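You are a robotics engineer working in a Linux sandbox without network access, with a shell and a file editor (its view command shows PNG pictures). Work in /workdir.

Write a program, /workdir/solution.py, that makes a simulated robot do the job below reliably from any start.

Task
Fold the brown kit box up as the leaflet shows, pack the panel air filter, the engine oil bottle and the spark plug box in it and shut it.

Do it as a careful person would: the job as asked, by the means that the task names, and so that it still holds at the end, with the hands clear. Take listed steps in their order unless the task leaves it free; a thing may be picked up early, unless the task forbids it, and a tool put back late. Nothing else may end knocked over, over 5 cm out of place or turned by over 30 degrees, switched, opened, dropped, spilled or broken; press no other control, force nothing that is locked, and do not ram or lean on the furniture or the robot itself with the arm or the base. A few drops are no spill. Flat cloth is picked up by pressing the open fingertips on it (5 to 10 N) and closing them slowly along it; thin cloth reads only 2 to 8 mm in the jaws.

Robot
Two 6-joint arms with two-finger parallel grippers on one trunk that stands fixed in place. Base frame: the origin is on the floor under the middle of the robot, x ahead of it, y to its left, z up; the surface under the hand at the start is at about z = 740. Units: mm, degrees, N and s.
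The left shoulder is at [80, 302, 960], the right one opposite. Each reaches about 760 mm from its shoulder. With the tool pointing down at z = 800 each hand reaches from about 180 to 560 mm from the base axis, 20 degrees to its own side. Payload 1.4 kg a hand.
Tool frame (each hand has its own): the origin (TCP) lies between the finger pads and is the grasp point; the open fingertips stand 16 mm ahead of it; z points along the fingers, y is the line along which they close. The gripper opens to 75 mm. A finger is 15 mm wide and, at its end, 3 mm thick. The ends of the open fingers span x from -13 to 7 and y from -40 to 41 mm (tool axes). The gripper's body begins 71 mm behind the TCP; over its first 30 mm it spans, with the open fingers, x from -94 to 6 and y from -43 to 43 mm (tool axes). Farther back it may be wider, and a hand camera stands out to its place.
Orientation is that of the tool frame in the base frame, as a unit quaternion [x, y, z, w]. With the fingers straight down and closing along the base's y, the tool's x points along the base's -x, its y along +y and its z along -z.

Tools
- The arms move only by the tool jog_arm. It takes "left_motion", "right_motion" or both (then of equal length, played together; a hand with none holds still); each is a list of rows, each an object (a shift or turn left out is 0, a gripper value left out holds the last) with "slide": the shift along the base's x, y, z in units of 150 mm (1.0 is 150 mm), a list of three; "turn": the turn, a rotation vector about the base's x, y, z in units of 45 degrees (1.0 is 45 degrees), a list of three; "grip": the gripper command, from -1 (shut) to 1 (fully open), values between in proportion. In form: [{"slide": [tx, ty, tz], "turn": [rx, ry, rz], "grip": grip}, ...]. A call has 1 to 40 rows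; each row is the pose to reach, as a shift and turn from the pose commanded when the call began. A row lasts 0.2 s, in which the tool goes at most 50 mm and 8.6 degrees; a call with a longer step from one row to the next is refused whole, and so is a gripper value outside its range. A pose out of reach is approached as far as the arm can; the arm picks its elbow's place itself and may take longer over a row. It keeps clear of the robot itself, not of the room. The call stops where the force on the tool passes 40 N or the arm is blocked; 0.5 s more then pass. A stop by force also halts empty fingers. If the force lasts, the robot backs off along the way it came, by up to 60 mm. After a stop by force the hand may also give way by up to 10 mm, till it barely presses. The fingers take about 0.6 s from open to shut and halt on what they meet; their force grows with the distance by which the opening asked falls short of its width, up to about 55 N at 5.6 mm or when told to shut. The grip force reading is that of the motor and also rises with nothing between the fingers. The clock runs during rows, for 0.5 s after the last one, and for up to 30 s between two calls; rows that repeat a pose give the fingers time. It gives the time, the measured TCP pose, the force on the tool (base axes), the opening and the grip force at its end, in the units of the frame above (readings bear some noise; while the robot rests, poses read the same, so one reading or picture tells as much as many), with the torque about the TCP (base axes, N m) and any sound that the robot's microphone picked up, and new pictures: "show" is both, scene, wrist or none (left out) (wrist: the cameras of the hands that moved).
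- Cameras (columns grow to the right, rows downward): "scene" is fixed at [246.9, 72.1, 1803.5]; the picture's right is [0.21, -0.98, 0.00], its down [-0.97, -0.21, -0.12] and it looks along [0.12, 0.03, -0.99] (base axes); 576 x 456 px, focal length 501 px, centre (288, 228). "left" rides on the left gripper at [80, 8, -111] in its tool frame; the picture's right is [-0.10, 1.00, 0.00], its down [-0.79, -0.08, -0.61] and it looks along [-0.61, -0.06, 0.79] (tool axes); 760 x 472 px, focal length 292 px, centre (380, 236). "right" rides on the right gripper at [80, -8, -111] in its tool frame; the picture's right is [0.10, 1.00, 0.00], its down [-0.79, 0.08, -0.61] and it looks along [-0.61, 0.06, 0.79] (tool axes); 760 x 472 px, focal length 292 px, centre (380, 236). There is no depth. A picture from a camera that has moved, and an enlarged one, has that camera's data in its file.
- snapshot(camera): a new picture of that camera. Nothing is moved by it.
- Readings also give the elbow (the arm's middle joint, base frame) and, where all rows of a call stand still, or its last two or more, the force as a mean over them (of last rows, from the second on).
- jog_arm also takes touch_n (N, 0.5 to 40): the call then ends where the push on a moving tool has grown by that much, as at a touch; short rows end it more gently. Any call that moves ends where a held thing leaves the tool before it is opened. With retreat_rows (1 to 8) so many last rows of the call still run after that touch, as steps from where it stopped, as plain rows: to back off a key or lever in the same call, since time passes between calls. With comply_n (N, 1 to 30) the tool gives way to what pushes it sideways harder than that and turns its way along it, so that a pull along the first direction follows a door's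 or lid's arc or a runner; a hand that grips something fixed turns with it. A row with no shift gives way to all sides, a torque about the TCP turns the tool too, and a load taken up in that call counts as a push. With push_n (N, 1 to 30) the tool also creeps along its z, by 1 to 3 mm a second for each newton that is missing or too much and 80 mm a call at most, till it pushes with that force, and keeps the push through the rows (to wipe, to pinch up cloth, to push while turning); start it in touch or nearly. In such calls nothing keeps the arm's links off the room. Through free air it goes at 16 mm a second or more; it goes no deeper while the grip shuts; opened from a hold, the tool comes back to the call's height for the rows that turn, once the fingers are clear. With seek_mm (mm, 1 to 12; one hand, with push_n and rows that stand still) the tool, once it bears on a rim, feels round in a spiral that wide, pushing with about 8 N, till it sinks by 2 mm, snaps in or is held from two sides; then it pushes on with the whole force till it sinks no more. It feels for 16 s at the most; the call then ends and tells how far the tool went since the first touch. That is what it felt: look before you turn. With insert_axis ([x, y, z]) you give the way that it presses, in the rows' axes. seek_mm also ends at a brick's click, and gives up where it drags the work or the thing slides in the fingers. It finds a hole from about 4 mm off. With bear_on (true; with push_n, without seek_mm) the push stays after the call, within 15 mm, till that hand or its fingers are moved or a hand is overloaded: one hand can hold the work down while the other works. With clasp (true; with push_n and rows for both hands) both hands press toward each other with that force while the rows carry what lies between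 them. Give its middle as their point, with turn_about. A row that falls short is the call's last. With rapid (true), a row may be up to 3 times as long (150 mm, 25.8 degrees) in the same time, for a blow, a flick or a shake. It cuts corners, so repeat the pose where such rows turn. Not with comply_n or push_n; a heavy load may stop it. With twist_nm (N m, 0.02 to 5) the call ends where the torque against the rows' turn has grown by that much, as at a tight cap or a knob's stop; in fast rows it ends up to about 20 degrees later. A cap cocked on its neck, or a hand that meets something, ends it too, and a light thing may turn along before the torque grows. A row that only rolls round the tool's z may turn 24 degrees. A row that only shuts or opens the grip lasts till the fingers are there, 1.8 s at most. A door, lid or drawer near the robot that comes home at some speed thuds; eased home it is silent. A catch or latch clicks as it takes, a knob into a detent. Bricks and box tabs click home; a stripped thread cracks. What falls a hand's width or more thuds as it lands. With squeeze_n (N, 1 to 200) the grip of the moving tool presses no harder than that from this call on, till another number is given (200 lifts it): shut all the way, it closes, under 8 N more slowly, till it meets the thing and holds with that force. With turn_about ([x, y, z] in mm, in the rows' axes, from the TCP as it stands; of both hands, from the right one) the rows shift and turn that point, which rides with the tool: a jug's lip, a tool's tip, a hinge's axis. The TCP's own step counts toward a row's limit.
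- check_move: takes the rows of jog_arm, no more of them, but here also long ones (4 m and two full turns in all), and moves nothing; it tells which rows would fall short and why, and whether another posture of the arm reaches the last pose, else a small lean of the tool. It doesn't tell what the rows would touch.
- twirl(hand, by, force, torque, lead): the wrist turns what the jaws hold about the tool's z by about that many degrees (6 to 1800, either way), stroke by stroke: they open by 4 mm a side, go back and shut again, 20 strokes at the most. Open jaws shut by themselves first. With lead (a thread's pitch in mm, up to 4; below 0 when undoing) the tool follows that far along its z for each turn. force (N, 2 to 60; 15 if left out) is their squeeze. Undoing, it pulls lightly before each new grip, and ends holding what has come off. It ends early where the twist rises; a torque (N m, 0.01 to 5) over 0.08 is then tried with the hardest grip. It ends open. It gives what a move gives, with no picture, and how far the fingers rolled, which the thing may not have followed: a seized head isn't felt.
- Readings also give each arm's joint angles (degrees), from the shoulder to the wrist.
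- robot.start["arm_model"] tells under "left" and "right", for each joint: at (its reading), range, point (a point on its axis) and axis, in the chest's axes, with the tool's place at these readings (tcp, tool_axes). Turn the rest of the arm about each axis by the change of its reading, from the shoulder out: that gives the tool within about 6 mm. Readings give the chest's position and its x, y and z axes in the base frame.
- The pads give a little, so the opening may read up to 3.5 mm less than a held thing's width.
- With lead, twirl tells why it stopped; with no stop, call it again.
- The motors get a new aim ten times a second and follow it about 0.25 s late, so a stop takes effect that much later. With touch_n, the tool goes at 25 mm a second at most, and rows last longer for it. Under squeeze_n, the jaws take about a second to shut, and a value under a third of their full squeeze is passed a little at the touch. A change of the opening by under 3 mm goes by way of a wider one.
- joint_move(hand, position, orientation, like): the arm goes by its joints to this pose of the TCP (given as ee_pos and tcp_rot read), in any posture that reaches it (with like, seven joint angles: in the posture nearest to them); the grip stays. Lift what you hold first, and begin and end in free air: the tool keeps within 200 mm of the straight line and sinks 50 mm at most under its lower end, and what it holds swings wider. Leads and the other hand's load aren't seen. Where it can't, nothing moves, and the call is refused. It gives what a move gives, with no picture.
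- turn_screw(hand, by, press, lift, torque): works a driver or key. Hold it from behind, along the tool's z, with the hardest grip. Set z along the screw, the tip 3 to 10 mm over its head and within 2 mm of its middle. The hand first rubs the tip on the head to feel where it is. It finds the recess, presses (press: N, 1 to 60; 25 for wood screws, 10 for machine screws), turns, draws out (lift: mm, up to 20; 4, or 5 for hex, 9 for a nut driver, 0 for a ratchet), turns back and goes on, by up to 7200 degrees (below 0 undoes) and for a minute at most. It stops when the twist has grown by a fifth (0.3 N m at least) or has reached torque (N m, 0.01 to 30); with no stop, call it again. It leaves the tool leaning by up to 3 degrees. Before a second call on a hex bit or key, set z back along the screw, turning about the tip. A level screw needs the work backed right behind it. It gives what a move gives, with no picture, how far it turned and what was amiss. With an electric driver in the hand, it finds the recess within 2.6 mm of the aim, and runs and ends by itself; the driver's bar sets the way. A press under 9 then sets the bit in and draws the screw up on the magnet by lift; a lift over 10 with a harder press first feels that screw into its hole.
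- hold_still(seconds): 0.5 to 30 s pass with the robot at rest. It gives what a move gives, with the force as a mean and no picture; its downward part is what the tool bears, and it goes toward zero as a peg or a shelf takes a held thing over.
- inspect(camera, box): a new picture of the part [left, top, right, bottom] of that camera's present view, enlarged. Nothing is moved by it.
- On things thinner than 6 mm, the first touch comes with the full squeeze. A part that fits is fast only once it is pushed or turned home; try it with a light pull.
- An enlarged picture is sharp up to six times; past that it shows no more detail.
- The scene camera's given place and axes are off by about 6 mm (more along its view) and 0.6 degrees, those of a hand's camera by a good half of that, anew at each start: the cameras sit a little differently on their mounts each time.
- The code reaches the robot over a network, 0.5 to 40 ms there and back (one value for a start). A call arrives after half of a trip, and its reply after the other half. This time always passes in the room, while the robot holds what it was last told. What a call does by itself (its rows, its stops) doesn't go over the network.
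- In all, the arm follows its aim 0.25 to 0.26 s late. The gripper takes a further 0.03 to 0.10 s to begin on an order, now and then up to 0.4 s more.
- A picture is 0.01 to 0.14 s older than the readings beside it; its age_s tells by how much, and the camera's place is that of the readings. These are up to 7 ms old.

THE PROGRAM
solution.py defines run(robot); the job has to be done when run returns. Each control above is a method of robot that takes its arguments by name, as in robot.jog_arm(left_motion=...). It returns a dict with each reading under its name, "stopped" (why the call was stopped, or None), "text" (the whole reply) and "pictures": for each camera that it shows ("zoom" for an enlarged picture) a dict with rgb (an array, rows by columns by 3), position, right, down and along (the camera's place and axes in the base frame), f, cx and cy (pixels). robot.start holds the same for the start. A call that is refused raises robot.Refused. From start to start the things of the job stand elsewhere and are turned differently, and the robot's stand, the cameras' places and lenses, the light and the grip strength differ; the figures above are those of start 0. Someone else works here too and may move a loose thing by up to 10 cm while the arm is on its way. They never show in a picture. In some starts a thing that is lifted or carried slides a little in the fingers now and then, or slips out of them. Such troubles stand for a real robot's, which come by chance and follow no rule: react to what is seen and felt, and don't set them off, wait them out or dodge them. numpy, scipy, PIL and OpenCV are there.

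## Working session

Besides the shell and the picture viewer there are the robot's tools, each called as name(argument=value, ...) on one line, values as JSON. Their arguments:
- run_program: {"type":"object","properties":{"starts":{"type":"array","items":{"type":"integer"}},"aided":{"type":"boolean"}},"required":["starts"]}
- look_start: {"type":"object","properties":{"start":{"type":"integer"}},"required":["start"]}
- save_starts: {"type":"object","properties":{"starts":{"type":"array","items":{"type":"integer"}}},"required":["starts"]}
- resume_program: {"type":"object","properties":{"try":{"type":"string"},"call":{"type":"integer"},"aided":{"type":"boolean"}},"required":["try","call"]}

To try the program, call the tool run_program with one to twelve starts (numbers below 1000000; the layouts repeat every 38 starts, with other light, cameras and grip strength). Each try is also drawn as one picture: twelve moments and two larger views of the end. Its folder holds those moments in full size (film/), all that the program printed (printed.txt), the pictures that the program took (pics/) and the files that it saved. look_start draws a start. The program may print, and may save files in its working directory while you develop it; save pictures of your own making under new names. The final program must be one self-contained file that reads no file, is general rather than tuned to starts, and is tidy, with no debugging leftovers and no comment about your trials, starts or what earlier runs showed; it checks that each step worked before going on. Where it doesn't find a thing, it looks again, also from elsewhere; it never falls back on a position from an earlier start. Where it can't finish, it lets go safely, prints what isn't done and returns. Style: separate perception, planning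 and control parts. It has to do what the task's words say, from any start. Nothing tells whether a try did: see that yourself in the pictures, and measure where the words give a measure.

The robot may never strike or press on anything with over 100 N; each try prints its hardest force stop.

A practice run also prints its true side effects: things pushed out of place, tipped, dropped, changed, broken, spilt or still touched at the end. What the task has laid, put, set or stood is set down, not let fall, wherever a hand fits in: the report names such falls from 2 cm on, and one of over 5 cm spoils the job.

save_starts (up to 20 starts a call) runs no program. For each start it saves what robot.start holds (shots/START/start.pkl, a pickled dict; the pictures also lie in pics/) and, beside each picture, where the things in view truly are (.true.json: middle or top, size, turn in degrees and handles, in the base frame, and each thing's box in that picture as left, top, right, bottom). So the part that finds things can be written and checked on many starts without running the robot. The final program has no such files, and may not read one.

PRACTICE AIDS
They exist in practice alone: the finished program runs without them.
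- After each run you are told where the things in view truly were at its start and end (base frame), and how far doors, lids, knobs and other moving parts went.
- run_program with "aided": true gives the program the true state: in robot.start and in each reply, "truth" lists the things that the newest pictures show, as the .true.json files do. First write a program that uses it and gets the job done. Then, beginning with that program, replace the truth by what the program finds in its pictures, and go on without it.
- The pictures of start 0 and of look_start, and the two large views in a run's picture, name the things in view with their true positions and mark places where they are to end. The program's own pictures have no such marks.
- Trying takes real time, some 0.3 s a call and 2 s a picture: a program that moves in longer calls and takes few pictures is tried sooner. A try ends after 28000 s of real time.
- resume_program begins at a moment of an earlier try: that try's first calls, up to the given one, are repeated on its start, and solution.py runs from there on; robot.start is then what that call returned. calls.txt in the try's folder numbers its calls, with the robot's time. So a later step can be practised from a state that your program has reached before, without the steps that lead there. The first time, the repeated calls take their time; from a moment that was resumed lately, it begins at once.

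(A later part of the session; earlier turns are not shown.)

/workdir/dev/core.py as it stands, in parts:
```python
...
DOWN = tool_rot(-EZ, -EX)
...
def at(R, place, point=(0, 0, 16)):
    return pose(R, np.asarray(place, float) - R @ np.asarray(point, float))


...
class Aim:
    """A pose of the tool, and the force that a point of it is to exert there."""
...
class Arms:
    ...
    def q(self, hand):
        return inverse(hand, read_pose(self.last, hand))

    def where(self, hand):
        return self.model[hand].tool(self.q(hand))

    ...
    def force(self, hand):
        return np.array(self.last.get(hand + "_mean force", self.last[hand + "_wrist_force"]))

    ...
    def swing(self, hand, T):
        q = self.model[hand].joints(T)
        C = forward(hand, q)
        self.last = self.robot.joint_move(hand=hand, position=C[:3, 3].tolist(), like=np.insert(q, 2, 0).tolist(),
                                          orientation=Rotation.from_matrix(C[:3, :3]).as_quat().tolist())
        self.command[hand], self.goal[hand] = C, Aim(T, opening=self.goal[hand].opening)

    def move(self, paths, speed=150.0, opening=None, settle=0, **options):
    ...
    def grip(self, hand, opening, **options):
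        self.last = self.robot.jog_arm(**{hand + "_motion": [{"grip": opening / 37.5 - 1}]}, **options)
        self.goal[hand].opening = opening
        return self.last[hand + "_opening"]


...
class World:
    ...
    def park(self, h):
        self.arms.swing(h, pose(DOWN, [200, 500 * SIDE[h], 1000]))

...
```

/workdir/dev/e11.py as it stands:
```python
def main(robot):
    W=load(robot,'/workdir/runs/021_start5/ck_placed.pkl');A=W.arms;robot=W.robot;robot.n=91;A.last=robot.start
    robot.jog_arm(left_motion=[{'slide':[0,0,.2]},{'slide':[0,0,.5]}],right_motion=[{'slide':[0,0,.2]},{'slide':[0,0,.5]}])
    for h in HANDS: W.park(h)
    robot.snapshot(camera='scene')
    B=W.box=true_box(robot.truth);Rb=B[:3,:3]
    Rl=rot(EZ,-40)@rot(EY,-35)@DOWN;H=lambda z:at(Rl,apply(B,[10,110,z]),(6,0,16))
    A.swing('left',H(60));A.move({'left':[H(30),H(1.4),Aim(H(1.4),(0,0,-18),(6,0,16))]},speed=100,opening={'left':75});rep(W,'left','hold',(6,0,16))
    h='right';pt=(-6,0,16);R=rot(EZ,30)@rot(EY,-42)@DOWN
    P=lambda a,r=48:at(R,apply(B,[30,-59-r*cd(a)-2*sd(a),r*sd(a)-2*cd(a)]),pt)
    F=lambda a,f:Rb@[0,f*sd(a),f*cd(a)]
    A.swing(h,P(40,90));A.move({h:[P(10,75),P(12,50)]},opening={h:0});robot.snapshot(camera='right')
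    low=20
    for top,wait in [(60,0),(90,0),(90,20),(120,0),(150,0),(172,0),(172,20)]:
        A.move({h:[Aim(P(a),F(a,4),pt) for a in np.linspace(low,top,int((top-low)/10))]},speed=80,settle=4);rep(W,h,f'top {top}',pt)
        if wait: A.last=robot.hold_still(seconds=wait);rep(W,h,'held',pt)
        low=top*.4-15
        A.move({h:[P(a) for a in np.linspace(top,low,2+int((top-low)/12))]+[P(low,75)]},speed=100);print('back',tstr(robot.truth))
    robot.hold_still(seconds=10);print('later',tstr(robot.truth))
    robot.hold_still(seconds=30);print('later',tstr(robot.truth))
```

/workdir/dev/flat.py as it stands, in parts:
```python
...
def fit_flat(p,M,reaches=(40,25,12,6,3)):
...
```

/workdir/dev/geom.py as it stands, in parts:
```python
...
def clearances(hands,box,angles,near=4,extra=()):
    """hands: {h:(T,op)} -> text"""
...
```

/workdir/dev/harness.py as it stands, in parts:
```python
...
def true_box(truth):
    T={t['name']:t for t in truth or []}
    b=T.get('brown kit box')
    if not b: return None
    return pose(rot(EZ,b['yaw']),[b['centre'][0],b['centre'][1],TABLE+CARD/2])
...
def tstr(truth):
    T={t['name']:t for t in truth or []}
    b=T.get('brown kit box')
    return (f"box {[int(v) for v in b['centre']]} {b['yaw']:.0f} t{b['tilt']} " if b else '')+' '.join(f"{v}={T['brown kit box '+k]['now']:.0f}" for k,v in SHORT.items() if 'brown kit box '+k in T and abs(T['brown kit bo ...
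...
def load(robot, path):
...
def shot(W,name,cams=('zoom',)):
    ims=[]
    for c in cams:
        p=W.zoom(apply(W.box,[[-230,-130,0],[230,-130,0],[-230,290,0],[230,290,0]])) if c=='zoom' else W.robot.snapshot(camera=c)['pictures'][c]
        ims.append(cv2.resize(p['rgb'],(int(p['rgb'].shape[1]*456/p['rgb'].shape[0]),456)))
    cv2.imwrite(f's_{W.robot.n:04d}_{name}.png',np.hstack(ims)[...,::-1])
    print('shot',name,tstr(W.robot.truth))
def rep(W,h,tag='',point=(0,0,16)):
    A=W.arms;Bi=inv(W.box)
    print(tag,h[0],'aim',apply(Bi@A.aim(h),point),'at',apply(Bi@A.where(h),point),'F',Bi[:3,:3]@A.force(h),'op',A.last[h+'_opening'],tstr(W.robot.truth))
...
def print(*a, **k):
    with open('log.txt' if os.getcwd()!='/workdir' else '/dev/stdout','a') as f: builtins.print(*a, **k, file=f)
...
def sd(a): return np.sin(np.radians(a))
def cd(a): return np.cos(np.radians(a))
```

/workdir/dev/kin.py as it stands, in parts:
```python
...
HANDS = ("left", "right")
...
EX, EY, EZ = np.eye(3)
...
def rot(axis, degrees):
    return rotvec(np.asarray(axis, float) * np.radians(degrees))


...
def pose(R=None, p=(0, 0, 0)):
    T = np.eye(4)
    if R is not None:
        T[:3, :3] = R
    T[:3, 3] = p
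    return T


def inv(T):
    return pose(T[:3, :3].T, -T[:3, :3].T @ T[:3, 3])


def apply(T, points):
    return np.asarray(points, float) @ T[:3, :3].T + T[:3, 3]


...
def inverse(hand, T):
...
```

resume_program(try="019_start5", call=34, aided=true)

```text
start 5: the program ran to its end; ended at 65 s after 22 calls; force stops 0; side effects: kit box is still touched; picture: runs/023_start5/film.png
truly, at the start (base frame, mm): brown kit box middle [447.0, 116.0, 741.0], turned -91.0 degrees; panel air filter middle [707.0, 382.0, 750.0], turned 102.0 degrees; brown kit box inside top [451.0, 116.0, 743.0], turned -91.0 degrees; engine oil bottle middle [606.0, -219.0, 752.0], turned -38.0 degrees; spark plug box middle [587.0, 332.0, 752.0], turned -159.0 degrees; brown kit box right front ear middle [357.0, 2.0, 741.0], turned to -0.0 degrees (shut 90.0, open 0.0); brown kit box right inner wall middle [442.0, -70.0, 741.0], turned to 0.0 degrees (shut 90.0, open 0.0); brown kit box right wall top middle [443.0, -38.0, 741.0], turned to 0.0 degrees (shut 90.0, open 0.0); brown kit box right outer wall middle [444.0, -6.0, 741.0], turned to -0.0 degrees (shut 90.0, open 0.0); brown kit box front wall middle [359.0, 118.0, 741.0], turned to -0.0 degrees (shut 90.0, open 0.0); brown kit box right back ear middle [531.0, -2.0, 741.0], turned to 0.0 degrees (shut 90.0, open 0.0); brown kit box left front ear middle [363.0, 234.0, 741.0], turned to -0.0 degrees (shut 90.0, open 0.0); brown kit box back wall middle [535.0, 114.0, 741.0], turned to -0.0 degrees (shut 90.0, open 0.0); brown kit box left inner wall middle [451.0, 303.0, 741.0], turned to 0.0 degrees (shut 90.0, open 0.0); brown kit box left outer wall middle [449.0, 239.0, 741.0], turned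 to -0.0 degrees (shut 90.0, open 0.0); brown kit box right lid wing middle [620.0, 9.0, 741.0], turned to 0.0 degrees (shut 90.0, open 0.0)
truly, at the end (base frame, mm): brown kit box middle [447.0, 117.0, 741.0], turned -91.0 degrees; panel air filter middle [707.0, 382.0, 750.0], turned 102.0 degrees; brown kit box inside top [451.0, 117.0, 743.0], turned -91.0 degrees; engine oil bottle middle [606.0, -219.0, 752.0], turned -38.0 degrees; spark plug box middle [587.0, 332.0, 752.0], turned -159.0 degrees; brown kit box left inner wall middle [451.0, 304.0, 742.0], turned to 0.5 degrees (shut 90.0, open 0.0); brown kit box left wall top middle [450.0, 272.0, 742.0], turned to 0.3 degrees (shut 90.0, open 0.0); brown kit box right outer wall middle [445.0, -6.0, 742.0], turned to 0.0 degrees (shut 90.0, open 0.0); brown kit box left outer wall middle [450.0, 239.0, 741.0], turned to -0.0 degrees (shut 90.0, open 0.0); brown kit box right wall top middle [444.0, -38.0, 742.0], turned to -0.0 degrees (shut 90.0, open 0.0); brown kit box right front ear middle [358.0, 3.0, 742.0], turned to 0.0 degrees (shut 90.0, open 0.0); brown kit box front wall middle [360.0, 119.0, 742.0], turned to 0.0 degrees (shut 90.0, open 0.0); brown kit box right back ear middle [532.0, -1.0, 742.0], turned to 0.0 degrees (shut 90.0, open 0.0); brown kit box back wall middle [536.0, 115.0, 742.0], turned to 0.0 degrees (shut 90.0, open 0.0); brown kit box left front ear middle [363.0, 234.0, 744.0], turned to 6.1 degrees (shut 90.0, open 0.0); brown kit box left back ear middle [536.0, 231.0, 742.0], turned to 0.0 degrees (shut 90.0, open 0.0)
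truly, parts that move: brown kit box right front ear turns from 90 (shut) to 0 (open) degrees: -0 at the start, -0 to -0 on the way, 0 at the end; brown kit box right inner wall turns from 90 (shut) to 0 (open) degrees: 0 at the start, 0 to 0 on the way, -0 at the end; brown kit box right wall top turns from 90 (shut) to 0 (open) degrees: 0 at the start, 0 to 0 on the way, -0 at the end; brown kit box right outer wall turns from 90 (shut) to 0 (open) degrees: -0 at the start, -0 to -0 on the way, 0 at the end; brown kit box front wall turns from 90 (shut) to 0 (open) degrees: -0 at the start, -0 to 0.1 on the way, 0 at the end; brown kit box right back ear turns from 90 (shut) to 0 (open) degrees: 0 at the start, 0 to 0 on the way, 0 at the end; brown kit box left front ear turns from 90 (shut) to 0 (open) degrees: -0 at the start, -0 to 20.4 on the way, 6.1 at the end; brown kit box back wall turns from 90 (shut) to 0 (open) degrees: -0 at the start, -0 to -0 on the way, 0 at the end
```

```bash
cd /workdir; ./lg; ./mk dev/e11.py
```

```text
runs/023_start5
hold r aim [ 50.  -83.    1.4] at [ 55.2 -86.7  -3.2] F [ 1.  -3.4 18.6] op 74.8 box [447, 116, 741] -91 t0 
== lift 90 -83 5 6
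in l aim [-145.3  -83.    -1.4] at [-141.8  -82.6   -0.7] F [-7.7 -0.9  0.8] op 75.0 box [447, 116, 741] -91 t0 LFe=1
a5 l aim [-145.2  -83.     3.4] at [-142.7  -82.6    2.5] F [-4.2  0.7 -2.3] op 75.0 box [447, 116, 741] -91 t0 LFe=4
a12 l aim [-144.4  -83.    10.1] at [-141.9  -82.7    9.2] F [-3.6 -0.4 -1.4] op 75.0 box [447, 116, 741] -91 t0 LFe=10
a22 l aim [-141.8  -83.    19.4] at [-139.2  -82.8   18.1] F [-4.7  0.  -1.1] op 75.0 box [447, 116, 741] -91 t0 LFe=20
a34 l aim [-136.6  -83.    29.8] at [-123.9  -83.6   27.4] F [-1.3  1.  -1.2] op 75.0 box [447, 116, 741] -91 t0 LFe=6
a46 l aim [-129.4  -83.    38.8] at [-116.3  -82.8   37. ] F [-0.3  0.3 -2.8] op 75.0 box [447, 116, 741] -91 t0 LFe=6
a60 l aim [-118.9  -83.    47.2] at [-106.8  -82.6   43.9] F [-0.7 -0.2 -1. ] op 75.0 box [447, 116, 741] -91 t0 LFe=6
box [447, 116, 741] -91 t0 LFe=6
hold r aim [50.  -0.   1.4] at [55.2 -5.1 -3.8] F [ 2.4 -2.2 20.8] op 75.0 box [447, 117, 741] -91 t0 LFe=6
== lift 93.2 0 5 6
in l aim [-214.9    0.    -1.4] at [-211.3    0.1   -2. ] F [-7.6  1.3  0.8] op 75.0 box [447, 117, 741] -91 t0 LFe=6
a3 l aim [-214.8   -0.     5. ] at [-212.5   -0.1    3.2] F [-3.1  2.3 -1.7] op 75.0 box [447, 117, 741] -91 t0 LFe=6 Lo=2
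a6 l aim [-214.4   -0.    11.3] at [-212.1   -0.3    9.3] F [-3.2 -0.1 -1.3] op 75.0 box [447, 117, 741] -91 t0 LFe=6 Lo=3 Lt=2 Li=2
a12 l aim [-212.5   -0.    23.9] at [-209.5   -0.3   22.6] F [-3.2 -0.8 -0.4] op 75.0 box [447, 117, 741] -91 t0 LFe=6 Lo=6 Lt=6 Li=5
box [447, 117, 741] -91 t0 LFe=6
real 51
```

resume_program(try="022_start5", call=91, aided=true)

```text
start 5: the program ran to its end; ended at 187 s after 8 calls; force stops 0; side effects: kit box back is still touched; kit box lid is still touched; picture: runs/024_start5/film.png
truly, at the start (base frame, mm): brown kit box middle [447.0, 116.0, 741.0], turned -91.0 degrees; panel air filter middle [707.0, 382.0, 750.0], turned 102.0 degrees; brown kit box inside top [451.0, 116.0, 743.0], turned -91.0 degrees; engine oil bottle middle [606.0, -219.0, 752.0], turned -38.0 degrees; spark plug box middle [587.0, 332.0, 752.0], turned -159.0 degrees; brown kit box right front ear middle [357.0, 2.0, 741.0], turned to -0.0 degrees (shut 90.0, open 0.0); brown kit box right inner wall middle [442.0, -70.0, 741.0], turned to 0.0 degrees (shut 90.0, open 0.0); brown kit box right wall top middle [443.0, -38.0, 741.0], turned to 0.0 degrees (shut 90.0, open 0.0); brown kit box right outer wall middle [444.0, -6.0, 741.0], turned to -0.0 degrees (shut 90.0, open 0.0); brown kit box front wall middle [359.0, 118.0, 741.0], turned to -0.0 degrees (shut 90.0, open 0.0); brown kit box right back ear middle [531.0, -2.0, 741.0], turned to 0.0 degrees (shut 90.0, open 0.0); brown kit box left front ear middle [363.0, 234.0, 741.0], turned to -0.0 degrees (shut 90.0, open 0.0); brown kit box back wall middle [535.0, 114.0, 741.0], turned to -0.0 degrees (shut 90.0, open 0.0); brown kit box left inner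 wall middle [451.0, 303.0, 741.0], turned to 0.0 degrees (shut 90.0, open 0.0); brown kit box left outer wall middle [449.0, 239.0, 741.0], turned to -0.0 degrees (shut 90.0, open 0.0); brown kit box right lid wing middle [620.0, 9.0, 741.0], turned to 0.0 degrees (shut 90.0, open 0.0)
truly, at the end (base frame, mm): brown kit box middle [420.0, -1.0, 742.0], turned -82.0 degrees; panel air filter middle [707.0, 382.0, 750.0], turned 102.0 degrees; brown kit box inside top [424.0, -1.0, 743.0], turned -82.0 degrees; engine oil bottle middle [606.0, -219.0, 752.0], turned -38.0 degrees; spark plug box middle [587.0, 332.0, 752.0], turned -159.0 degrees; brown kit box back wall middle [507.0, 11.0, 741.0], turned to 0.0 degrees (shut 90.0, open 0.0); brown kit box lid middle [593.0, 24.0, 741.0], turned to 0.0 degrees (shut 90.0, open 0.0); brown kit box right back ear middle [522.0, -104.0, 742.0], turned to 0.1 degrees (shut 90.0, open 0.0); brown kit box left back ear middle [489.0, 126.0, 742.0], turned to 0.1 degrees (shut 90.0, open 0.0); brown kit box right lid wing middle [609.0, -78.0, 742.0], turned to 0.1 degrees (shut 90.0, open 0.0); brown kit box left lid wing middle [579.0, 126.0, 742.0], turned to 0.1 degrees (shut 90.0, open 0.0); brown kit box tuck flap middle [674.0, 36.0, 741.0], turned to 0.0 degrees (shut 90.0, open 0.0); brown kit box right outer wall middle [438.0, -123.0, 742.0], turned to 0.0 degrees (shut 90.0, open 0.0); brown kit box left outer wall middle [402.0, 120.0, 742.0], turned to 0.1 degrees (shut 90.0, open 0.0); brown kit box right wall top middle [442.0, -155.0, 742.0], turned to 0.4 degrees (shut 90.0, open 0.0); brown kit box front wall middle [335.0, -14.0, 752.0], turned to 21.6 degrees (shut 90.0, open 0.0)
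truly, parts that move: brown kit box right front ear turns from 90 (shut) to 0 (open) degrees: -0 at the start, -0 to 0.1 on the way, 0.1 at the end; brown kit box right inner wall turns from 90 (shut) to 0 (open) degrees: 0 at the start, 0 to 0 on the way, -0 at the end; brown kit box right wall top turns from 90 (shut) to 0 (open) degrees: 0 at the start, 0 to 0.4 on the way, 0.4 at the end; brown kit box right outer wall turns from 90 (shut) to 0 (open) degrees: -0 at the start, -0 to 0.2 on the way, 0 at the end; brown kit box front wall turns from 90 (shut) to 0 (open) degrees: -0 at the start, -0.2 to 45 on the way, 21.6 at the end; brown kit box right back ear turns from 90 (shut) to 0 (open) degrees: 0 at the start, 0 to 0.1 on the way, 0.1 at the end; brown kit box left front ear turns from 90 (shut) to 0 (open) degrees: -0 at the start, -0 to 0.1 on the way, 0 at the end; brown kit box back wall turns from 90 (shut) to 0 (open) degrees: -0 at the start, -0 to -0 on the way, 0 at the end
```

```bash
cd /workdir; ./lg
```

```text
runs/024_start5
hold l aim [ 10.  110.    1.4] at [  5.8 105.4  -4.1] F [-4.  -2.2 23.5] op 74.9 box [420, -1, 742] -82 t0 F=22
main
    A.swing(h,P(40,90));A.move({h:[P(10,75),P(12,50)]},opening={h:0});robot.snapshot(camera='right')
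    ~~~~~~~^^^^^^^^^^^^
  File "solution.py", line 325, in swing
    self.last = self.robot.joint_move(hand=hand, position=C[:3, 3].tolist(), like=np.insert(q, 2, 0).tolist(),
                ~~~~~~~~~~~~~~~~~~~~~^^^^^^^^^^^^^^^^^^^^^^^^^^^^^^^^^^^^^^^^^^^^^^^^^^^^^^^^^^^^^^^^^^^^^^^^^
                                      orientation=Rotation.from_matrix(C[:3, :3]).as_quat().tolist())
                                      ^^^^^^^^^^^^^^^^^^^^^^^^^^^^^^^^^^^^^^^^^^^^^^^^^^^^^^^^^^^^^^^
  File "solution.py", line 545, in g
    out = f(**k); s.n += 1
           ~~~~~~~~~~~~^^
Refused: it found no way there; nothing moved

real 10
```

```bash
cd /workdir; python3 - <<'E'
s=open('dev/e11.py').read()
s=s.replace("A.swing(h,P(40,90));A.move({h:[P(10,75),P(12,50)]}","print(clearances({h:(P(40,90),75),'left':(H(2),75)},B,{}));A.swing(h,pose(None,[30,-100,60])@P(40,90));A.move({h:[P(40,80),P(10,68),P(12,50)]}").replace("R=rot(EZ,30)@rot(EY,-42)","R=rot(EZ,45)@rot(EY,-45)").replace("[10,110,z]","[0,120,z]").replace("P(low,75)","P(low,68)")
open('dev/e11.py','w').write(s)
E
./mk dev/e11.py
```

```text
(no output)
```

resume_program(try="022_start5", call=91, aided=true)

```text
start 5: the program ran to its end; ended at 314 s after 28 calls; force stops 0; side effects: kit box back is still touched; picture: runs/025_start5/film.png
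truly, at the start (base frame, mm): brown kit box middle [447.0, 116.0, 741.0], turned -91.0 degrees; panel air filter middle [707.0, 382.0, 750.0], turned 102.0 degrees; brown kit box inside top [451.0, 116.0, 743.0], turned -91.0 degrees; engine oil bottle middle [606.0, -219.0, 752.0], turned -38.0 degrees; spark plug box middle [587.0, 332.0, 752.0], turned -159.0 degrees; brown kit box right front ear middle [357.0, 2.0, 741.0], turned to -0.0 degrees (shut 90.0, open 0.0); brown kit box right inner wall middle [442.0, -70.0, 741.0], turned to 0.0 degrees (shut 90.0, open 0.0); brown kit box right wall top middle [443.0, -38.0, 741.0], turned to 0.0 degrees (shut 90.0, open 0.0); brown kit box right outer wall middle [444.0, -6.0, 741.0], turned to -0.0 degrees (shut 90.0, open 0.0); brown kit box front wall middle [359.0, 118.0, 741.0], turned to -0.0 degrees (shut 90.0, open 0.0); brown kit box right back ear middle [531.0, -2.0, 741.0], turned to 0.0 degrees (shut 90.0, open 0.0); brown kit box left front ear middle [363.0, 234.0, 741.0], turned to -0.0 degrees (shut 90.0, open 0.0); brown kit box back wall middle [535.0, 114.0, 741.0], turned to -0.0 degrees (shut 90.0, open 0.0); brown kit box left inner wall middle [451.0, 303.0, 741.0], turned to 0.0 degrees (shut 90.0, open 0.0); brown kit box left outer wall middle [449.0, 239.0, 741.0], turned to -0.0 degrees (shut 90.0, open 0.0); brown kit box right lid wing middle [620.0, 9.0, 741.0], turned to 0.0 degrees (shut 90.0, open 0.0)
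truly, at the end (base frame, mm): brown kit box middle [452.0, 6.0, 742.0], turned -86.0 degrees; panel air filter middle [707.0, 382.0, 750.0], turned 102.0 degrees; brown kit box inside top [456.0, 7.0, 743.0], turned -86.0 degrees; engine oil bottle middle [606.0, -219.0, 752.0], turned -38.0 degrees; spark plug box middle [587.0, 332.0, 752.0], turned -159.0 degrees; brown kit box back wall middle [540.0, 13.0, 741.0], turned to 0.0 degrees (shut 90.0, open 0.0); brown kit box lid middle [626.0, 19.0, 741.0], turned to 0.0 degrees (shut 90.0, open 0.0); brown kit box front wall middle [372.0, 1.0, 761.0], turned to 43.0 degrees (shut 90.0, open 0.0); brown kit box right front ear middle [382.0, -115.0, 760.0], turned to 0.0 degrees (shut 90.0, open 0.0); brown kit box left back ear middle [530.0, 129.0, 742.0], turned to 0.4 degrees (shut 90.0, open 0.0); brown kit box left lid wing middle [620.0, 122.0, 742.0], turned to 0.3 degrees (shut 90.0, open 0.0); brown kit box right back ear middle [547.0, -103.0, 742.0], turned to 0.4 degrees (shut 90.0, open 0.0); brown kit box right lid wing middle [635.0, -84.0, 742.0], turned to 0.4 degrees (shut 90.0, open 0.0); brown kit box left outer wall middle [443.0, 129.0, 742.0], turned to 0.5 degrees (shut 90.0, open 0.0); brown kit box tuck flap middle [709.0, 25.0, 742.0], turned to 0.0 degrees (shut 90.0, open 0.0); brown kit box right outer wall middle [461.0, -116.0, 742.0], turned to 0.6 degrees (shut 90.0, open 0.0)
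truly, parts that move: brown kit box right front ear turns from 90 (shut) to 0 (open) degrees: -0 at the start, -0 to 0.1 on the way, 0 at the end; brown kit box right inner wall turns from 90 (shut) to 0 (open) degrees: 0 at the start, 0 to 0 on the way, -0 at the end; brown kit box right wall top turns from 90 (shut) to 0 (open) degrees: 0 at the start, 0 to 0.4 on the way, 0.3 at the end; brown kit box right outer wall turns from 90 (shut) to 0 (open) degrees: -0 at the start, -0 to 0.8 on the way, 0.6 at the end; brown kit box front wall turns from 90 (shut) to 0 (open) degrees: -0 at the start, -0 to 99.5 on the way, 43 at the end; brown kit box right back ear turns from 90 (shut) to 0 (open) degrees: 0 at the start, 0 to 0.4 on the way, 0.4 at the end; brown kit box left front ear turns from 90 (shut) to 0 (open) degrees: -0 at the start, -0 to -0 on the way, 0 at the end; brown kit box back wall turns from 90 (shut) to 0 (open) degrees: -0 at the start, -0 to 7.2 on the way, 0 at the end
```

```bash
cd /workdir; ./lg
```

```text
runs/025_start5
hold l aim [  0.  120.    1.4] at [ -3.4 115.1  -4.1] F [-3.8 -2.3 22.5] op 74.8 box [420, -1, 742] -82 t0 
r:PLATE(cam=-2) l:table(f+0=3 f-0=3) l:B(f-0=0) l:lid(f+0=0)
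top 60 r aim [ 30.  -84.7  40.6] at [ 33.2 -91.1  34.7] F [ 1.4 -7.1 -1. ] op 0.0 box [423, -2, 743] -82 t1 F=47 B=1
back box [423, -2, 741] -82 t0 F=20
top 90 r aim [ 30. -61.  48.] at [ 30.5 -62.6  49.1] F [ 1.2 -6.3  2.8] op 0.0 box [425, -2, 742] -82 t0 F=78
back box [425, -2, 742] -82 t0 F=39
top 90 r aim [ 30. -61.  48.] at [ 28.9 -58.3  51.4] F [-0.6 -4.6  1.4] op 0.0 box [425, -2, 744] -82 t3 F=80 B=3
held r aim [ 30. -61.  48.] at [ 29.1 -58.1  51.4] F [-1.  -3.6  0.9] op 0.0 box [426, -2, 744] -82 t3 F=80 B=3
back box [426, -2, 742] -82 t0 F=46
top 120 r aim [ 30.  -36.7  42.6] at [ 32.6 -48.7  34.9] F [ 1.  -8.3  1.9] op 0.0 box [426, -2, 749] -82 t7 F=87 B=7
back box [426, -2, 742] -82 t0 F=48 Lo=1
top 150 r aim [ 30.  -18.4  25.7] at [ 36.7 -45.    9.1] F [ 1.5 -9.7  4.1] op 0.0 box [430, -3, 741] -81 t0 F=100
back box [430, -3, 742] -81 t0 F=53 Lo=1
top 172 r aim [ 30.  -11.7   8.7] at [ 22.1 -28.3   4.4] F [  2.5 -11.4  14. ] op 0.0 box [449, 4, 741] -84 t0 F=98
back box [449, 4, 742] -84 t0 F=55 Lo=1 Ro=1
top 172 r aim [ 30.  -11.7   8.7] at [ 34.7 -14.8   8. ] F [ 2.8 -5.5 10. ] op 0.0 box [453, 7, 741] -86 t0 F=45 Ro=1
held r aim [ 30.  -11.7   8.7] at [ 34.2 -14.7   7.9] F [ 2.7 -5.   9.6] op 0.0 box [453, 7, 741] -86 t0 F=45 Ro=1
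back box [453, 7, 742] -86 t0 F=43 Ro=1
later box [452, 7, 742] -86 t0 F=43
later box [452, 6, 742] -86 t0 F=43
real 216
```

```bash
cd /workdir; cat >> dev/harness.py <<'E'
def reload(robot,path,n):
    W=load(robot,path);W.robot.n=n;W.arms.last=robot.start
    up=[{'slide':[0,0,.2]},{'slide':[0,0,.5]}];W.robot.jog_arm(left_motion=up,right_motion=up)
    for h in HANDS: W.park(h)
    W.robot.snapshot(camera='scene');W.box=true_box(W.robot.truth);return W
E
cat > dev/e11.py <<'E'
def main(robot):
    if robot: W=reload(robot,'/workdir/runs/021_start5/ck_placed.pkl',119);A=W.arms;robot=W.robot;B=W.box
    else: B=pose(rot(EZ,-86),[452,6,741.4])
    Rb=B[:3,:3];pl=(6,0,16)
    Rl=rot(EZ,-80)@rot(EY,-45)@DOWN;H=lambda z:at(Rl,apply(B,[10,30,z]),pl)
    h='right';pt=(0,0,16);R=rot(EZ,45)@rot(EY,-45)@DOWN
    P=lambda a,r=50:at(R,apply(B,[50,-59-r*cd(a)-4*sd(a),r*sd(a)-4*cd(a)]),pt)
    F=lambda a,f:Rb@[0,f*sd(a),f*cd(a)]
    HA=lambda a,f:Aim(H(3),-F(a,f)*[1,1,0]+[0,0,-24],pl)
    if not robot:
        for a in (30,90,130,170): print(clearances({h:(P(a),0),'left':(H(2),45)},B,{'F':a}))
        return
    A.swing('left',H(90));A.move({'left':[H(30),H(3),HA(0,0)]},speed=100,opening={'left':45});rep(W,'left','hold',pl)
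    A.swing(h,pose(None,[30,-100,60])@P(40,90));A.move({h:[P(40,85),P(25,72),P(28,50)]},opening={h:0});robot.snapshot(camera='right')
    low=30
    for top,wait in [(90,0),(110,0),(130,0),(150,0),(175,0),(175,25)]:
        aa=np.linspace(low,top,int((top-low)/10))
        A.move({h:[Aim(P(a),F(a,5),pt) for a in aa],'left':[HA(a,5) for a in aa]},speed=80,settle=4);rep(W,h,f'top {top}',pt)
        if wait: A.last=robot.hold_still(seconds=wait);rep(W,h,'held',pt)
        if top==150: shot(W,'a',('left',h))
        low=top*.4-8;aa=np.linspace(top,low,2+int((top-low)/12))
        A.move({h:[P(a) for a in aa],'left':[HA(a,0) for a in aa]},speed=100);print('back',tstr(robot.truth))
    robot.hold_still(seconds=15);print('later',tstr(robot.truth))
E
./mk dev/e11.py; python3 -c "import solution as s; s.main(None)"; tail -1 runs/025_start5/calls.txt
```

```text
119 313.8 s inspect
1=1) l:table(f+0=3 f-0=3) l:floor(f+0=0 f-0=0)
r:F(f+0=-1 f-0=-1) l:table(f+0=3 f-0=3) l:floor(f+0=0 f-0=0)
r:F(f+0=2 f-0=1) l:table(f+0=3 f-0=3) l:floor(f+0=0 f-0=0) l:F(f-2=4 f-3=0) ARMS f+2-f-3=8
r:F(f+0=-1 f-0=-1) l:table(f+0=3 f-0=3) l:floor(f+0=0 f-0=0) ARMS body-body=0
```

resume_program(try="025_start5", call=119, aided=true)

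```text
start 5: the program ran to its end; ended at 350 s after 21 calls; force stops 1, the hardest at 51 N; side effects: kit box is still touched; kit box front is still touched; picture: runs/026_start5/film.png
truly, at the start (base frame, mm): brown kit box middle [447.0, 116.0, 741.0], turned -91.0 degrees; panel air filter middle [707.0, 382.0, 750.0], turned 102.0 degrees; brown kit box inside top [451.0, 116.0, 743.0], turned -91.0 degrees; engine oil bottle middle [606.0, -219.0, 752.0], turned -38.0 degrees; spark plug box middle [587.0, 332.0, 752.0], turned -159.0 degrees; brown kit box right front ear middle [357.0, 2.0, 741.0], turned to -0.0 degrees (shut 90.0, open 0.0); brown kit box right inner wall middle [442.0, -70.0, 741.0], turned to 0.0 degrees (shut 90.0, open 0.0); brown kit box right wall top middle [443.0, -38.0, 741.0], turned to 0.0 degrees (shut 90.0, open 0.0); brown kit box right outer wall middle [444.0, -6.0, 741.0], turned to -0.0 degrees (shut 90.0, open 0.0); brown kit box front wall middle [359.0, 118.0, 741.0], turned to -0.0 degrees (shut 90.0, open 0.0); brown kit box right back ear middle [531.0, -2.0, 741.0], turned to 0.0 degrees (shut 90.0, open 0.0); brown kit box left front ear middle [363.0, 234.0, 741.0], turned to -0.0 degrees (shut 90.0, open 0.0); brown kit box back wall middle [535.0, 114.0, 741.0], turned to -0.0 degrees (shut 90.0, open 0.0); brown kit box left inner wall middle [451.0, 303.0, 741.0], turned to 0.0 degrees (shut 90.0, open 0.0); brown kit box left outer wall middle [449.0, 239.0, 741.0], turned to -0.0 degrees (shut 90.0, open 0.0); brown kit box right lid wing middle [620.0, 9.0, 741.0], turned to 0.0 degrees (shut 90.0, open 0.0)
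truly, at the end (base frame, mm): brown kit box middle [446.0, 10.0, 741.0], turned -86.0 degrees; panel air filter middle [707.0, 382.0, 750.0], turned 102.0 degrees; brown kit box inside top [450.0, 10.0, 743.0], turned -86.0 degrees; engine oil bottle middle [606.0, -219.0, 752.0], turned -38.0 degrees; spark plug box middle [587.0, 332.0, 752.0], turned -159.0 degrees; brown kit box right front ear middle [412.0, -105.0, 767.0], turned to -30.1 degrees (shut 90.0, open 0.0); brown kit box front wall middle [412.0, 8.0, 757.0], turned to 148.2 degrees (shut 90.0, open 0.0); brown kit box back wall middle [534.0, 16.0, 742.0], turned to 0.1 degrees (shut 90.0, open 0.0); brown kit box right outer wall middle [455.0, -112.0, 742.0], turned to 0.5 degrees (shut 90.0, open 0.0); brown kit box right wall top middle [457.0, -144.0, 742.0], turned to 0.2 degrees (shut 90.0, open 0.0); brown kit box right back ear middle [541.0, -99.0, 742.0], turned to 0.7 degrees (shut 90.0, open 0.0); brown kit box left outer wall middle [437.0, 132.0, 742.0], turned to 0.1 degrees (shut 90.0, open 0.0); brown kit box left back ear middle [524.0, 132.0, 742.0], turned to 0.5 degrees (shut 90.0, open 0.0); brown kit box left front ear middle [396.0, 119.0, 767.0], turned to -30.1 degrees (shut 90.0, open 0.0); brown kit box right inner wall middle [460.0, -176.0, 742.0], turned to -0.0 degrees (shut 90.0, open 0.0); brown kit box lid middle [620.0, 23.0, 742.0], turned to -0.1 degrees (shut 90.0, open 0.0)
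truly, parts that move: brown kit box right front ear turns from 90 (shut) to 0 (open) degrees: -0 at the start, -30.1 to 0.1 on the way, -30.1 at the end; brown kit box right inner wall turns from 90 (shut) to 0 (open) degrees: 0 at the start, 0 to 0 on the way, -0 at the end; brown kit box right wall top turns from 90 (shut) to 0 (open) degrees: 0 at the start, 0 to 0.4 on the way, 0.2 at the end; brown kit box right outer wall turns from 90 (shut) to 0 (open) degrees: -0 at the start, -0 to 0.8 on the way, 0.5 at the end; brown kit box front wall turns from 90 (shut) to 0 (open) degrees: -0 at the start, -0 to 148.4 on the way, 148.2 at the end; brown kit box right back ear turns from 90 (shut) to 0 (open) degrees: 0 at the start, 0 to 0.7 on the way, 0.7 at the end; brown kit box left front ear turns from 90 (shut) to 0 (open) degrees: -0 at the start, -30.1 to -0 on the way, -30.1 at the end; brown kit box back wall turns from 90 (shut) to 0 (open) degrees: -0 at the start, -0 to 7.2 on the way, 0.1 at the end
```

```bash
cd /workdir; ./lg
```

```text
runs/026_start5
hold l aim [10. 30.  3.] at [ 3.4 24.8 -8. ] F [-5.8 -5.8 28. ] op 44.6 box [444, 10, 741] -86 t0 F=43
top 90 r aim [ 50. -63.  50.] at [ 52.5 -53.9  54.7] F [ 1.  -4.   1.5] op 0.0 box [444, 10, 741] -86 t0 F=95
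back box [444, 10, 741] -86 t0 F=55
top 110 r aim [ 50.  -45.7  48.4] at [ 52.6 -40.5  51.3] F [ 0.9 -4.9  1.9] op 0.0 box [444, 9, 741] -86 t0 F=109
back box [444, 9, 741] -86 t0 F=59
top 130 r aim [ 50.  -29.9  40.9] at [ 52.4 -24.7  43.4] F [ 0.8 -4.   3.7] op 0.0 box [444, 9, 741] -86 t0 F=127
back box [444, 9, 741] -86 t0 F=67
top 150 r aim [ 50.  -17.7  28.5] at [ 44.9 -15.9  32.6] F [ 1.9 -7.6 12.1] op 0.0 box [444, 9, 741] -86 t0 F=142 LFe=-15 RFe=-15
shot a box [444, 9, 741] -86 t0 F=142 LFe=-15 RFe=-15
back box [444, 9, 741] -86 t0 F=76 LFe=-2 RFe=-2
  NOTE 139 stops so far 1, the hardest at 51 N
Traceback (most recent call last):
  File "solution.py", line 595, in run
    try: main(robot)
         ~~~~^^^^^^^
  File "solution.py", line 626, in main
    A.move({h:[Aim(P(a),F(a,5),pt) for a in aa],'left':[HA(a,5) for a in aa]},speed=80,settle=4);rep(W,h,f'top {top}',pt)
    ~~~~~~^^^^^^^^^^^^^^^^^^^^^^^^^^^^^^^^^^^^^^^^^^^^^^^^^^^^^^^^^^^^^^^^^^^^^^^^^^^^^^^^^^^^^^
  File "solution.py", line 353, in move
    raise RuntimeError(self.last["stopped"] or "short")
RuntimeError: stopped in row 13 (right hand): the force on the tool passed its limit at 51 N (the readings are from after the stop); the commanded pose is now the measured one

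real 60
```

```bash
cd /workdir; python3 - <<'E'
s=open('dev/e11.py').read()
s=s.replace("[(90,0),(110,0),(130,0),(150,0),(175,0),(175,25)]","[(142,0),(142,[10]),(142,[20]),(142,[30]),(142,[30,30])]")
s=s.replace("if wait: A.last=robot.hold_still(seconds=wait);rep(W,h,'held',pt)","for w in wait or []: A.last=robot.hold_still(seconds=w);rep(W,h,'held',pt)").replace("low=top*.4-8","low=60")
open('dev/e11.py','w').write(s)
E
./mk dev/e11.py
cat > dev/e12.py <<'E'
def main(robot):
    W=load(robot,'/workdir/runs/019_start5/ck_cal.pkl');A=W.arms;robot=W.robot;B=W.box
    D=[]
    for h,R,p in [('left',rot(EZ,-80)@rot(EY,-10)@rot(EZ,20)@DOWN,[400,360,740]),('left',rot(EZ,-60)@rot(EY,-45)@DOWN,[450,360,740]),('right',rot(EZ,70)@rot(EY,-30)@DOWN,[450,-130,740]),('right',rot(EZ,90)@rot(EY,-35)@rot(EZ,-80)@DOWN,[380,-120,740])]:
        p=np.array(p,float);pt=(0,0,16);p[2]+=3
        A.swing(h,at(R,p+[0,0,70]));A.grip(h,0)
        for dz,F in [(12,(0,0,0)),(0,(0,0,-6)),(0,(0,0,-12)),(0,(0,0,-22)),(0,(8,0,-20)),(0,(0,0,-20)),(0,(-8,0,-20)),(0,(0,0,-20)),(0,(0,8,-20)),(0,(0,0,-20)),(0,(0,-8,-20)),(0,(0,0,-12)),(0,(0,0,-6)),(12,(0,0,0))]:
            try: A.move({h:Aim(at(R,p+[0,0,dz]),F)},speed=80,settle=4,show='wrist')
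            except RuntimeError as e: print(e);break
            pic=A.last['pictures'][h]
            M,m,e=fit_flat(pic,inv(A.where(h)@A.model[h].mount)@B,(20,12,6,3))
            D.append((h,inverse(h,A.command[h]),A.q(h),A.force(h),np.array(A.last[h+'_ft_torque']),np.array(F),B@inv(M)@inv(A.model[h].mount),A.where(h)))
            print(h[0],F,A.force(h),'cam',apply(D[-1][6],pt)-p,'model',apply(D[-1][7],pt)-p,len(m[0]),round(e,2))
        A.move({h:at(R,p+[0,0,70])});W.park(h)
    pickle.dump(D,open('k.pkl','wb'))
E
```

```text
(no output)
```

resume_program(try="025_start5", call=119, aided=true)

```text
start 5: the program ran to its end; ended at 490 s after 26 calls; force stops 0; side effects: kit box is still touched; picture: runs/027_start5/film.png
truly, at the start (base frame, mm): brown kit box middle [447.0, 116.0, 741.0], turned -91.0 degrees; panel air filter middle [707.0, 382.0, 750.0], turned 102.0 degrees; brown kit box inside top [451.0, 116.0, 743.0], turned -91.0 degrees; engine oil bottle middle [606.0, -219.0, 752.0], turned -38.0 degrees; spark plug box middle [587.0, 332.0, 752.0], turned -159.0 degrees; brown kit box right front ear middle [357.0, 2.0, 741.0], turned to -0.0 degrees (shut 90.0, open 0.0); brown kit box right inner wall middle [442.0, -70.0, 741.0], turned to 0.0 degrees (shut 90.0, open 0.0); brown kit box right wall top middle [443.0, -38.0, 741.0], turned to 0.0 degrees (shut 90.0, open 0.0); brown kit box right outer wall middle [444.0, -6.0, 741.0], turned to -0.0 degrees (shut 90.0, open 0.0); brown kit box front wall middle [359.0, 118.0, 741.0], turned to -0.0 degrees (shut 90.0, open 0.0); brown kit box right back ear middle [531.0, -2.0, 741.0], turned to 0.0 degrees (shut 90.0, open 0.0); brown kit box left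 front ear middle [363.0, 234.0, 741.0], turned to -0.0 degrees (shut 90.0, open 0.0); brown kit box back wall middle [535.0, 114.0, 741.0], turned to -0.0 degrees (shut 90.0, open 0.0); brown kit box left inner wall middle [451.0, 303.0, 741.0], turned to 0.0 degrees (shut 90.0, open 0.0); brown kit box left outer wall middle [449.0, 239.0, 741.0], turned to -0.0 degrees (shut 90.0, open 0.0); brown kit box right lid wing middle [620.0, 9.0, 741.0], turned to 0.0 degrees (shut 90.0, open 0.0)
truly, at the end (base frame, mm): brown kit box middle [446.0, 8.0, 741.0], turned -86.0 degrees; panel air filter middle [707.0, 382.0, 750.0], turned 102.0 degrees; brown kit box inside top [450.0, 8.0, 743.0], turned -86.0 degrees; engine oil bottle middle [606.0, -219.0, 752.0], turned -38.0 degrees; spark plug box middle [587.0, 332.0, 752.0], turned -159.0 degrees; brown kit box back wall middle [534.0, 14.0, 741.0], turned to 0.0 degrees (shut 90.0, open 0.0); brown kit box front wall middle [383.0, 4.0, 770.0], turned to 82.8 degrees (shut 90.0, open 0.0); brown kit box right front ear middle [391.0, -112.0, 769.0], turned to -0.8 degrees (shut 90.0, open 0.0); brown kit box left outer wall middle [437.0, 130.0, 742.0], turned to 0.0 degrees (shut 90.0, open 0.0); brown kit box right outer wall middle [454.0, -114.0, 742.0], turned to 0.0 degrees (shut 90.0, open 0.0); brown kit box left back ear middle [524.0, 130.0, 742.0], turned to 0.4 degrees (shut 90.0, open 0.0); brown kit box right back ear middle [541.0, -102.0, 742.0], turned to 0.4 degrees (shut 90.0, open 0.0); brown kit box left front ear middle [375.0, 119.0, 769.0], turned to -0.8 degrees (shut 90.0, open 0.0); brown kit box lid middle [620.0, 20.0, 742.0], turned to -0.0 degrees (shut 90.0, open 0.0); brown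 kit box right wall top middle [457.0, -146.0, 742.0], turned to 0.2 degrees (shut 90.0, open 0.0); brown kit box right inner wall middle [459.0, -178.0, 742.0], turned to -0.0 degrees (shut 90.0, open 0.0)
truly, parts that move: brown kit box right front ear turns from 90 (shut) to 0 (open) degrees: -0 at the start, -8.8 to -0 on the way, -0.8 at the end; brown kit box right inner wall turns from 90 (shut) to 0 (open) degrees: 0 at the start, 0 to 0 on the way, -0 at the end; brown kit box right wall top turns from 90 (shut) to 0 (open) degrees: 0 at the start, 0 to 0.2 on the way, 0.2 at the end; brown kit box right outer wall turns from 90 (shut) to 0 (open) degrees: -0 at the start, -0 to 0.6 on the way, 0 at the end; brown kit box front wall turns from 90 (shut) to 0 (open) degrees: -0 at the start, -0 to 139 on the way, 82.8 at the end; brown kit box right back ear turns from 90 (shut) to 0 (open) degrees: 0 at the start, 0 to 0.4 on the way, 0.4 at the end; brown kit box left front ear turns from 90 (shut) to 0 (open) degrees: -0 at the start, -8.8 to -0 on the way, -0.8 at the end; brown kit box back wall turns from 90 (shut) to 0 (open) degrees: -0 at the start, -0 to -0 on the way, 0 at the end
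```

```bash
cd /workdir; ./lg; ./mk dev/e12.py
```

```text
runs/027_start5
hold l aim [10. 30.  3.] at [ 3.  25.1 -8.2] F [-5.9 -6.3 27.5] op 45.1 box [444, 10, 741] -86 t0 F=43
top 142 r aim [ 50.  -22.1  33.9] at [ 52.4 -18.5  35.9] F [ 2.9 -4.6  8.4] op 0.0 box [444, 10, 741] -86 t0 F=138 LFe=-7 RFe=-7
back box [444, 10, 741] -86 t0 F=73 LFe=-1 RFe=-1
top 142 r aim [ 50.  -22.1  33.9] at [ 51.7 -17.4  36.8] F [ 2.3 -4.7  7.7] op 0.0 box [444, 9, 741] -86 t0 F=138 LFe=-7 RFe=-7
held r aim [ 50.  -22.1  33.9] at [ 51.7 -17.2  36.8] F [ 1.5 -3.3  7.1] op 0.0 box [444, 9, 741] -86 t0 F=138 LFe=-8 RFe=-8
back box [444, 9, 741] -86 t0 F=82 LFe=-1 RFe=-1
top 142 r aim [ 50.  -22.1  33.9] at [ 52.  -16.7  37.1] F [ 2.6 -4.8  7.8] op 0.0 box [444, 9, 741] -86 t0 F=138 LFe=-8 RFe=-8
held r aim [ 50.  -22.1  33.9] at [ 51.9 -16.2  36.9] F [ 1.9 -3.6  6.9] op 0.0 box [445, 9, 741] -86 t0 F=139 LFe=-9 RFe=-9
back box [445, 9, 741] -86 t0 F=83
top 142 r aim [ 50.  -22.1  33.9] at [ 52.1 -16.8  36.4] F [ 2.5 -5.4  8.4] op 0.0 box [445, 9, 741] -86 t0 F=138 LFe=-8 RFe=-8
held r aim [ 50.  -22.1  33.9] at [ 52.  -16.3  36.2] F [ 2.2 -4.4  7.9] op 0.0 box [445, 9, 741] -86 t0 F=139 LFe=-9 RFe=-9
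back box [445, 9, 741] -86 t0 F=83 LFe=-1 RFe=-1
top 142 r aim [ 50.  -22.1  33.9] at [ 52.9 -18.7  37.2] F [ 1.5 -3.8  6.2] op 0.0 box [445, 9, 741] -86 t0 F=136 LFe=-3 RFe=-3
held r aim [ 50.  -22.1  33.9] at [ 52.8 -18.3  37. ] F [ 1.2 -2.7  6. ] op 0.0 box [446, 8, 741] -86 t0 F=137 LFe=-4 RFe=-4
held r aim [ 50.  -22.1  33.9] at [ 52.9 -18.1  36.9] F [ 1.2 -2.4  6. ] op 0.0 box [446, 8, 741] -86 t0 F=137 LFe=-4 RFe=-4
back box [446, 8, 741] -86 t0 F=83 LFe=-1 RFe=-1
later box [446, 8, 741] -86 t0 F=83 LFe=-1 RFe=-1
real 303
```

resume_program(try="019_start5", call=34)

```text
start 5: the program ran to its end; ended at 45 s after 5 calls; force stops 0; side effects: none; picture: runs/028_start5/film.png
truly, at the start (base frame, mm): brown kit box middle [447.0, 116.0, 741.0], turned -91.0 degrees; panel air filter middle [707.0, 382.0, 750.0], turned 102.0 degrees; brown kit box inside top [451.0, 116.0, 743.0], turned -91.0 degrees; engine oil bottle middle [606.0, -219.0, 752.0], turned -38.0 degrees; spark plug box middle [587.0, 332.0, 752.0], turned -159.0 degrees; brown kit box right front ear middle [357.0, 2.0, 741.0], turned to -0.0 degrees (shut 90.0, open 0.0); brown kit box right inner wall middle [442.0, -70.0, 741.0], turned to 0.0 degrees (shut 90.0, open 0.0); brown kit box right wall top middle [443.0, -38.0, 741.0], turned to 0.0 degrees (shut 90.0, open 0.0); brown kit box right outer wall middle [444.0, -6.0, 741.0], turned to -0.0 degrees (shut 90.0, open 0.0); brown kit box front wall middle [359.0, 118.0, 741.0], turned to -0.0 degrees (shut 90.0, open 0.0); brown kit box right back ear middle [531.0, -2.0, 741.0], turned to 0.0 degrees (shut 90.0, open 0.0); brown kit box left front ear middle [363.0, 234.0, 741.0], turned to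 -0.0 degrees (shut 90.0, open 0.0); brown kit box back wall middle [535.0, 114.0, 741.0], turned to -0.0 degrees (shut 90.0, open 0.0); brown kit box left inner wall middle [451.0, 303.0, 741.0], turned to 0.0 degrees (shut 90.0, open 0.0); brown kit box left outer wall middle [449.0, 239.0, 741.0], turned to -0.0 degrees (shut 90.0, open 0.0); brown kit box right lid wing middle [620.0, 9.0, 741.0], turned to 0.0 degrees (shut 90.0, open 0.0)
truly, at the end (base frame, mm): brown kit box middle [447.0, 116.0, 741.0], turned -91.0 degrees; panel air filter middle [707.0, 382.0, 750.0], turned 102.0 degrees; brown kit box inside top [451.0, 116.0, 743.0], turned -91.0 degrees; engine oil bottle middle [606.0, -219.0, 752.0], turned -38.0 degrees; spark plug box middle [587.0, 332.0, 752.0], turned -159.0 degrees; brown kit box left inner wall middle [451.0, 303.0, 741.0], turned to 0.0 degrees (shut 90.0, open 0.0); brown kit box left wall top middle [450.0, 271.0, 741.0], turned to 0.0 degrees (shut 90.0, open 0.0); brown kit box left front ear middle [363.0, 234.0, 741.0], turned to -0.0 degrees (shut 90.0, open 0.0); brown kit box left outer wall middle [449.0, 239.0, 741.0], turned to -0.0 degrees (shut 90.0, open 0.0); brown kit box left back ear middle [536.0, 230.0, 741.0], turned to 0.0 degrees (shut 90.0, open 0.0); brown kit box front wall middle [359.0, 118.0, 741.0], turned to -0.0 degrees (shut 90.0, open 0.0); brown kit box left lid wing middle [625.0, 216.0, 741.0], turned to 0.0 degrees (shut 90.0, open 0.0); brown kit box back wall middle [535.0, 114.0, 741.0], turned to -0.0 degrees (shut 90.0, open 0.0); brown kit box lid middle [621.0, 112.0, 741.0], turned to -0.0 degrees (shut 90.0, open 0.0); brown kit box right front ear middle [357.0, 2.0, 741.0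], turned to -0.0 degrees (shut 90.0, open 0.0); brown kit box right outer wall middle [444.0, -6.0, 741.0], turned to -0.0 degrees (shut 90.0, open 0.0)
truly, parts that move: brown kit box right front ear turns from 90 (shut) to 0 (open) degrees: -0 at the start, -0 to -0 on the way, -0 at the end; brown kit box right inner wall turns from 90 (shut) to 0 (open) degrees: 0 at the start, 0 to 0 on the way, 0 at the end; brown kit box right wall top turns from 90 (shut) to 0 (open) degrees: 0 at the start, 0 to 0 on the way, 0 at the end; brown kit box right outer wall turns from 90 (shut) to 0 (open) degrees: -0 at the start, -0 to -0 on the way, -0 at the end; brown kit box front wall turns from 90 (shut) to 0 (open) degrees: -0 at the start, -0 to -0 on the way, -0 at the end; brown kit box right back ear turns from 90 (shut) to 0 (open) degrees: 0 at the start, 0 to 0 on the way, 0 at the end; brown kit box left front ear turns from 90 (shut) to 0 (open) degrees: -0 at the start, -0 to -0 on the way, -0 at the end; brown kit box back wall turns from 90 (shut) to 0 (open) degrees: -0 at the start, -0 to -0 on the way, -0 at the end
```

```bash
cd /workdir; ./lg
```

```text
runs/028_start5
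l (0, 0, 0) [-0.1 -0.3  1.4] cam [-2.3  1.4 17.1] model [-0.4  1.  14.1] 27 0.03
Traceback (most recent call last):
  File "solution.py", line 595, in run
    try: main(robot)
         ~~~~^^^^^^^
  File "solution.py", line 619, in main
    M,m,e=fit_flat(pic,inv(A.where(h)@A.model[h].mount)@B,(20,12,6,3))
    ^^^^^
TypeError: cannot unpack non-iterable NoneType object

real 8
```

```bash
cd /workdir; python3 - <<'E'
s=open('dev/e12.py').read()
a=s.index("    for h,R,p in");b=s.index("        p=np.array(p")
s=s[:a]+"    for h,R,p in [('left',rot(EY,-10)@DOWN,[370,295,740]),('left',rot(EY,-40)@DOWN,[365,300,740]),('right',rot(EZ,10)@rot(EY,-30)@DOWN,[360,-60,740]),('right',rot(EZ,70)@rot(EY,-35)@rot(EZ,-70)@DOWN,[360,-70,740])]:\n"+s[b:]
s=s.replace("            M,m,e=fit_flat(pic,inv(A.where(h)@A.model[h].mount)@B,(20,12,6,3))","            o=fit_flat(pic,inv(A.where(h)@A.model[h].mount)@B,(20,12,6,3))\n            if o is None: continue\n            M,m,e=o")
open('dev/e12.py','w').write(s)
E
./mk dev/e12.py
```

```text
(no output)
```

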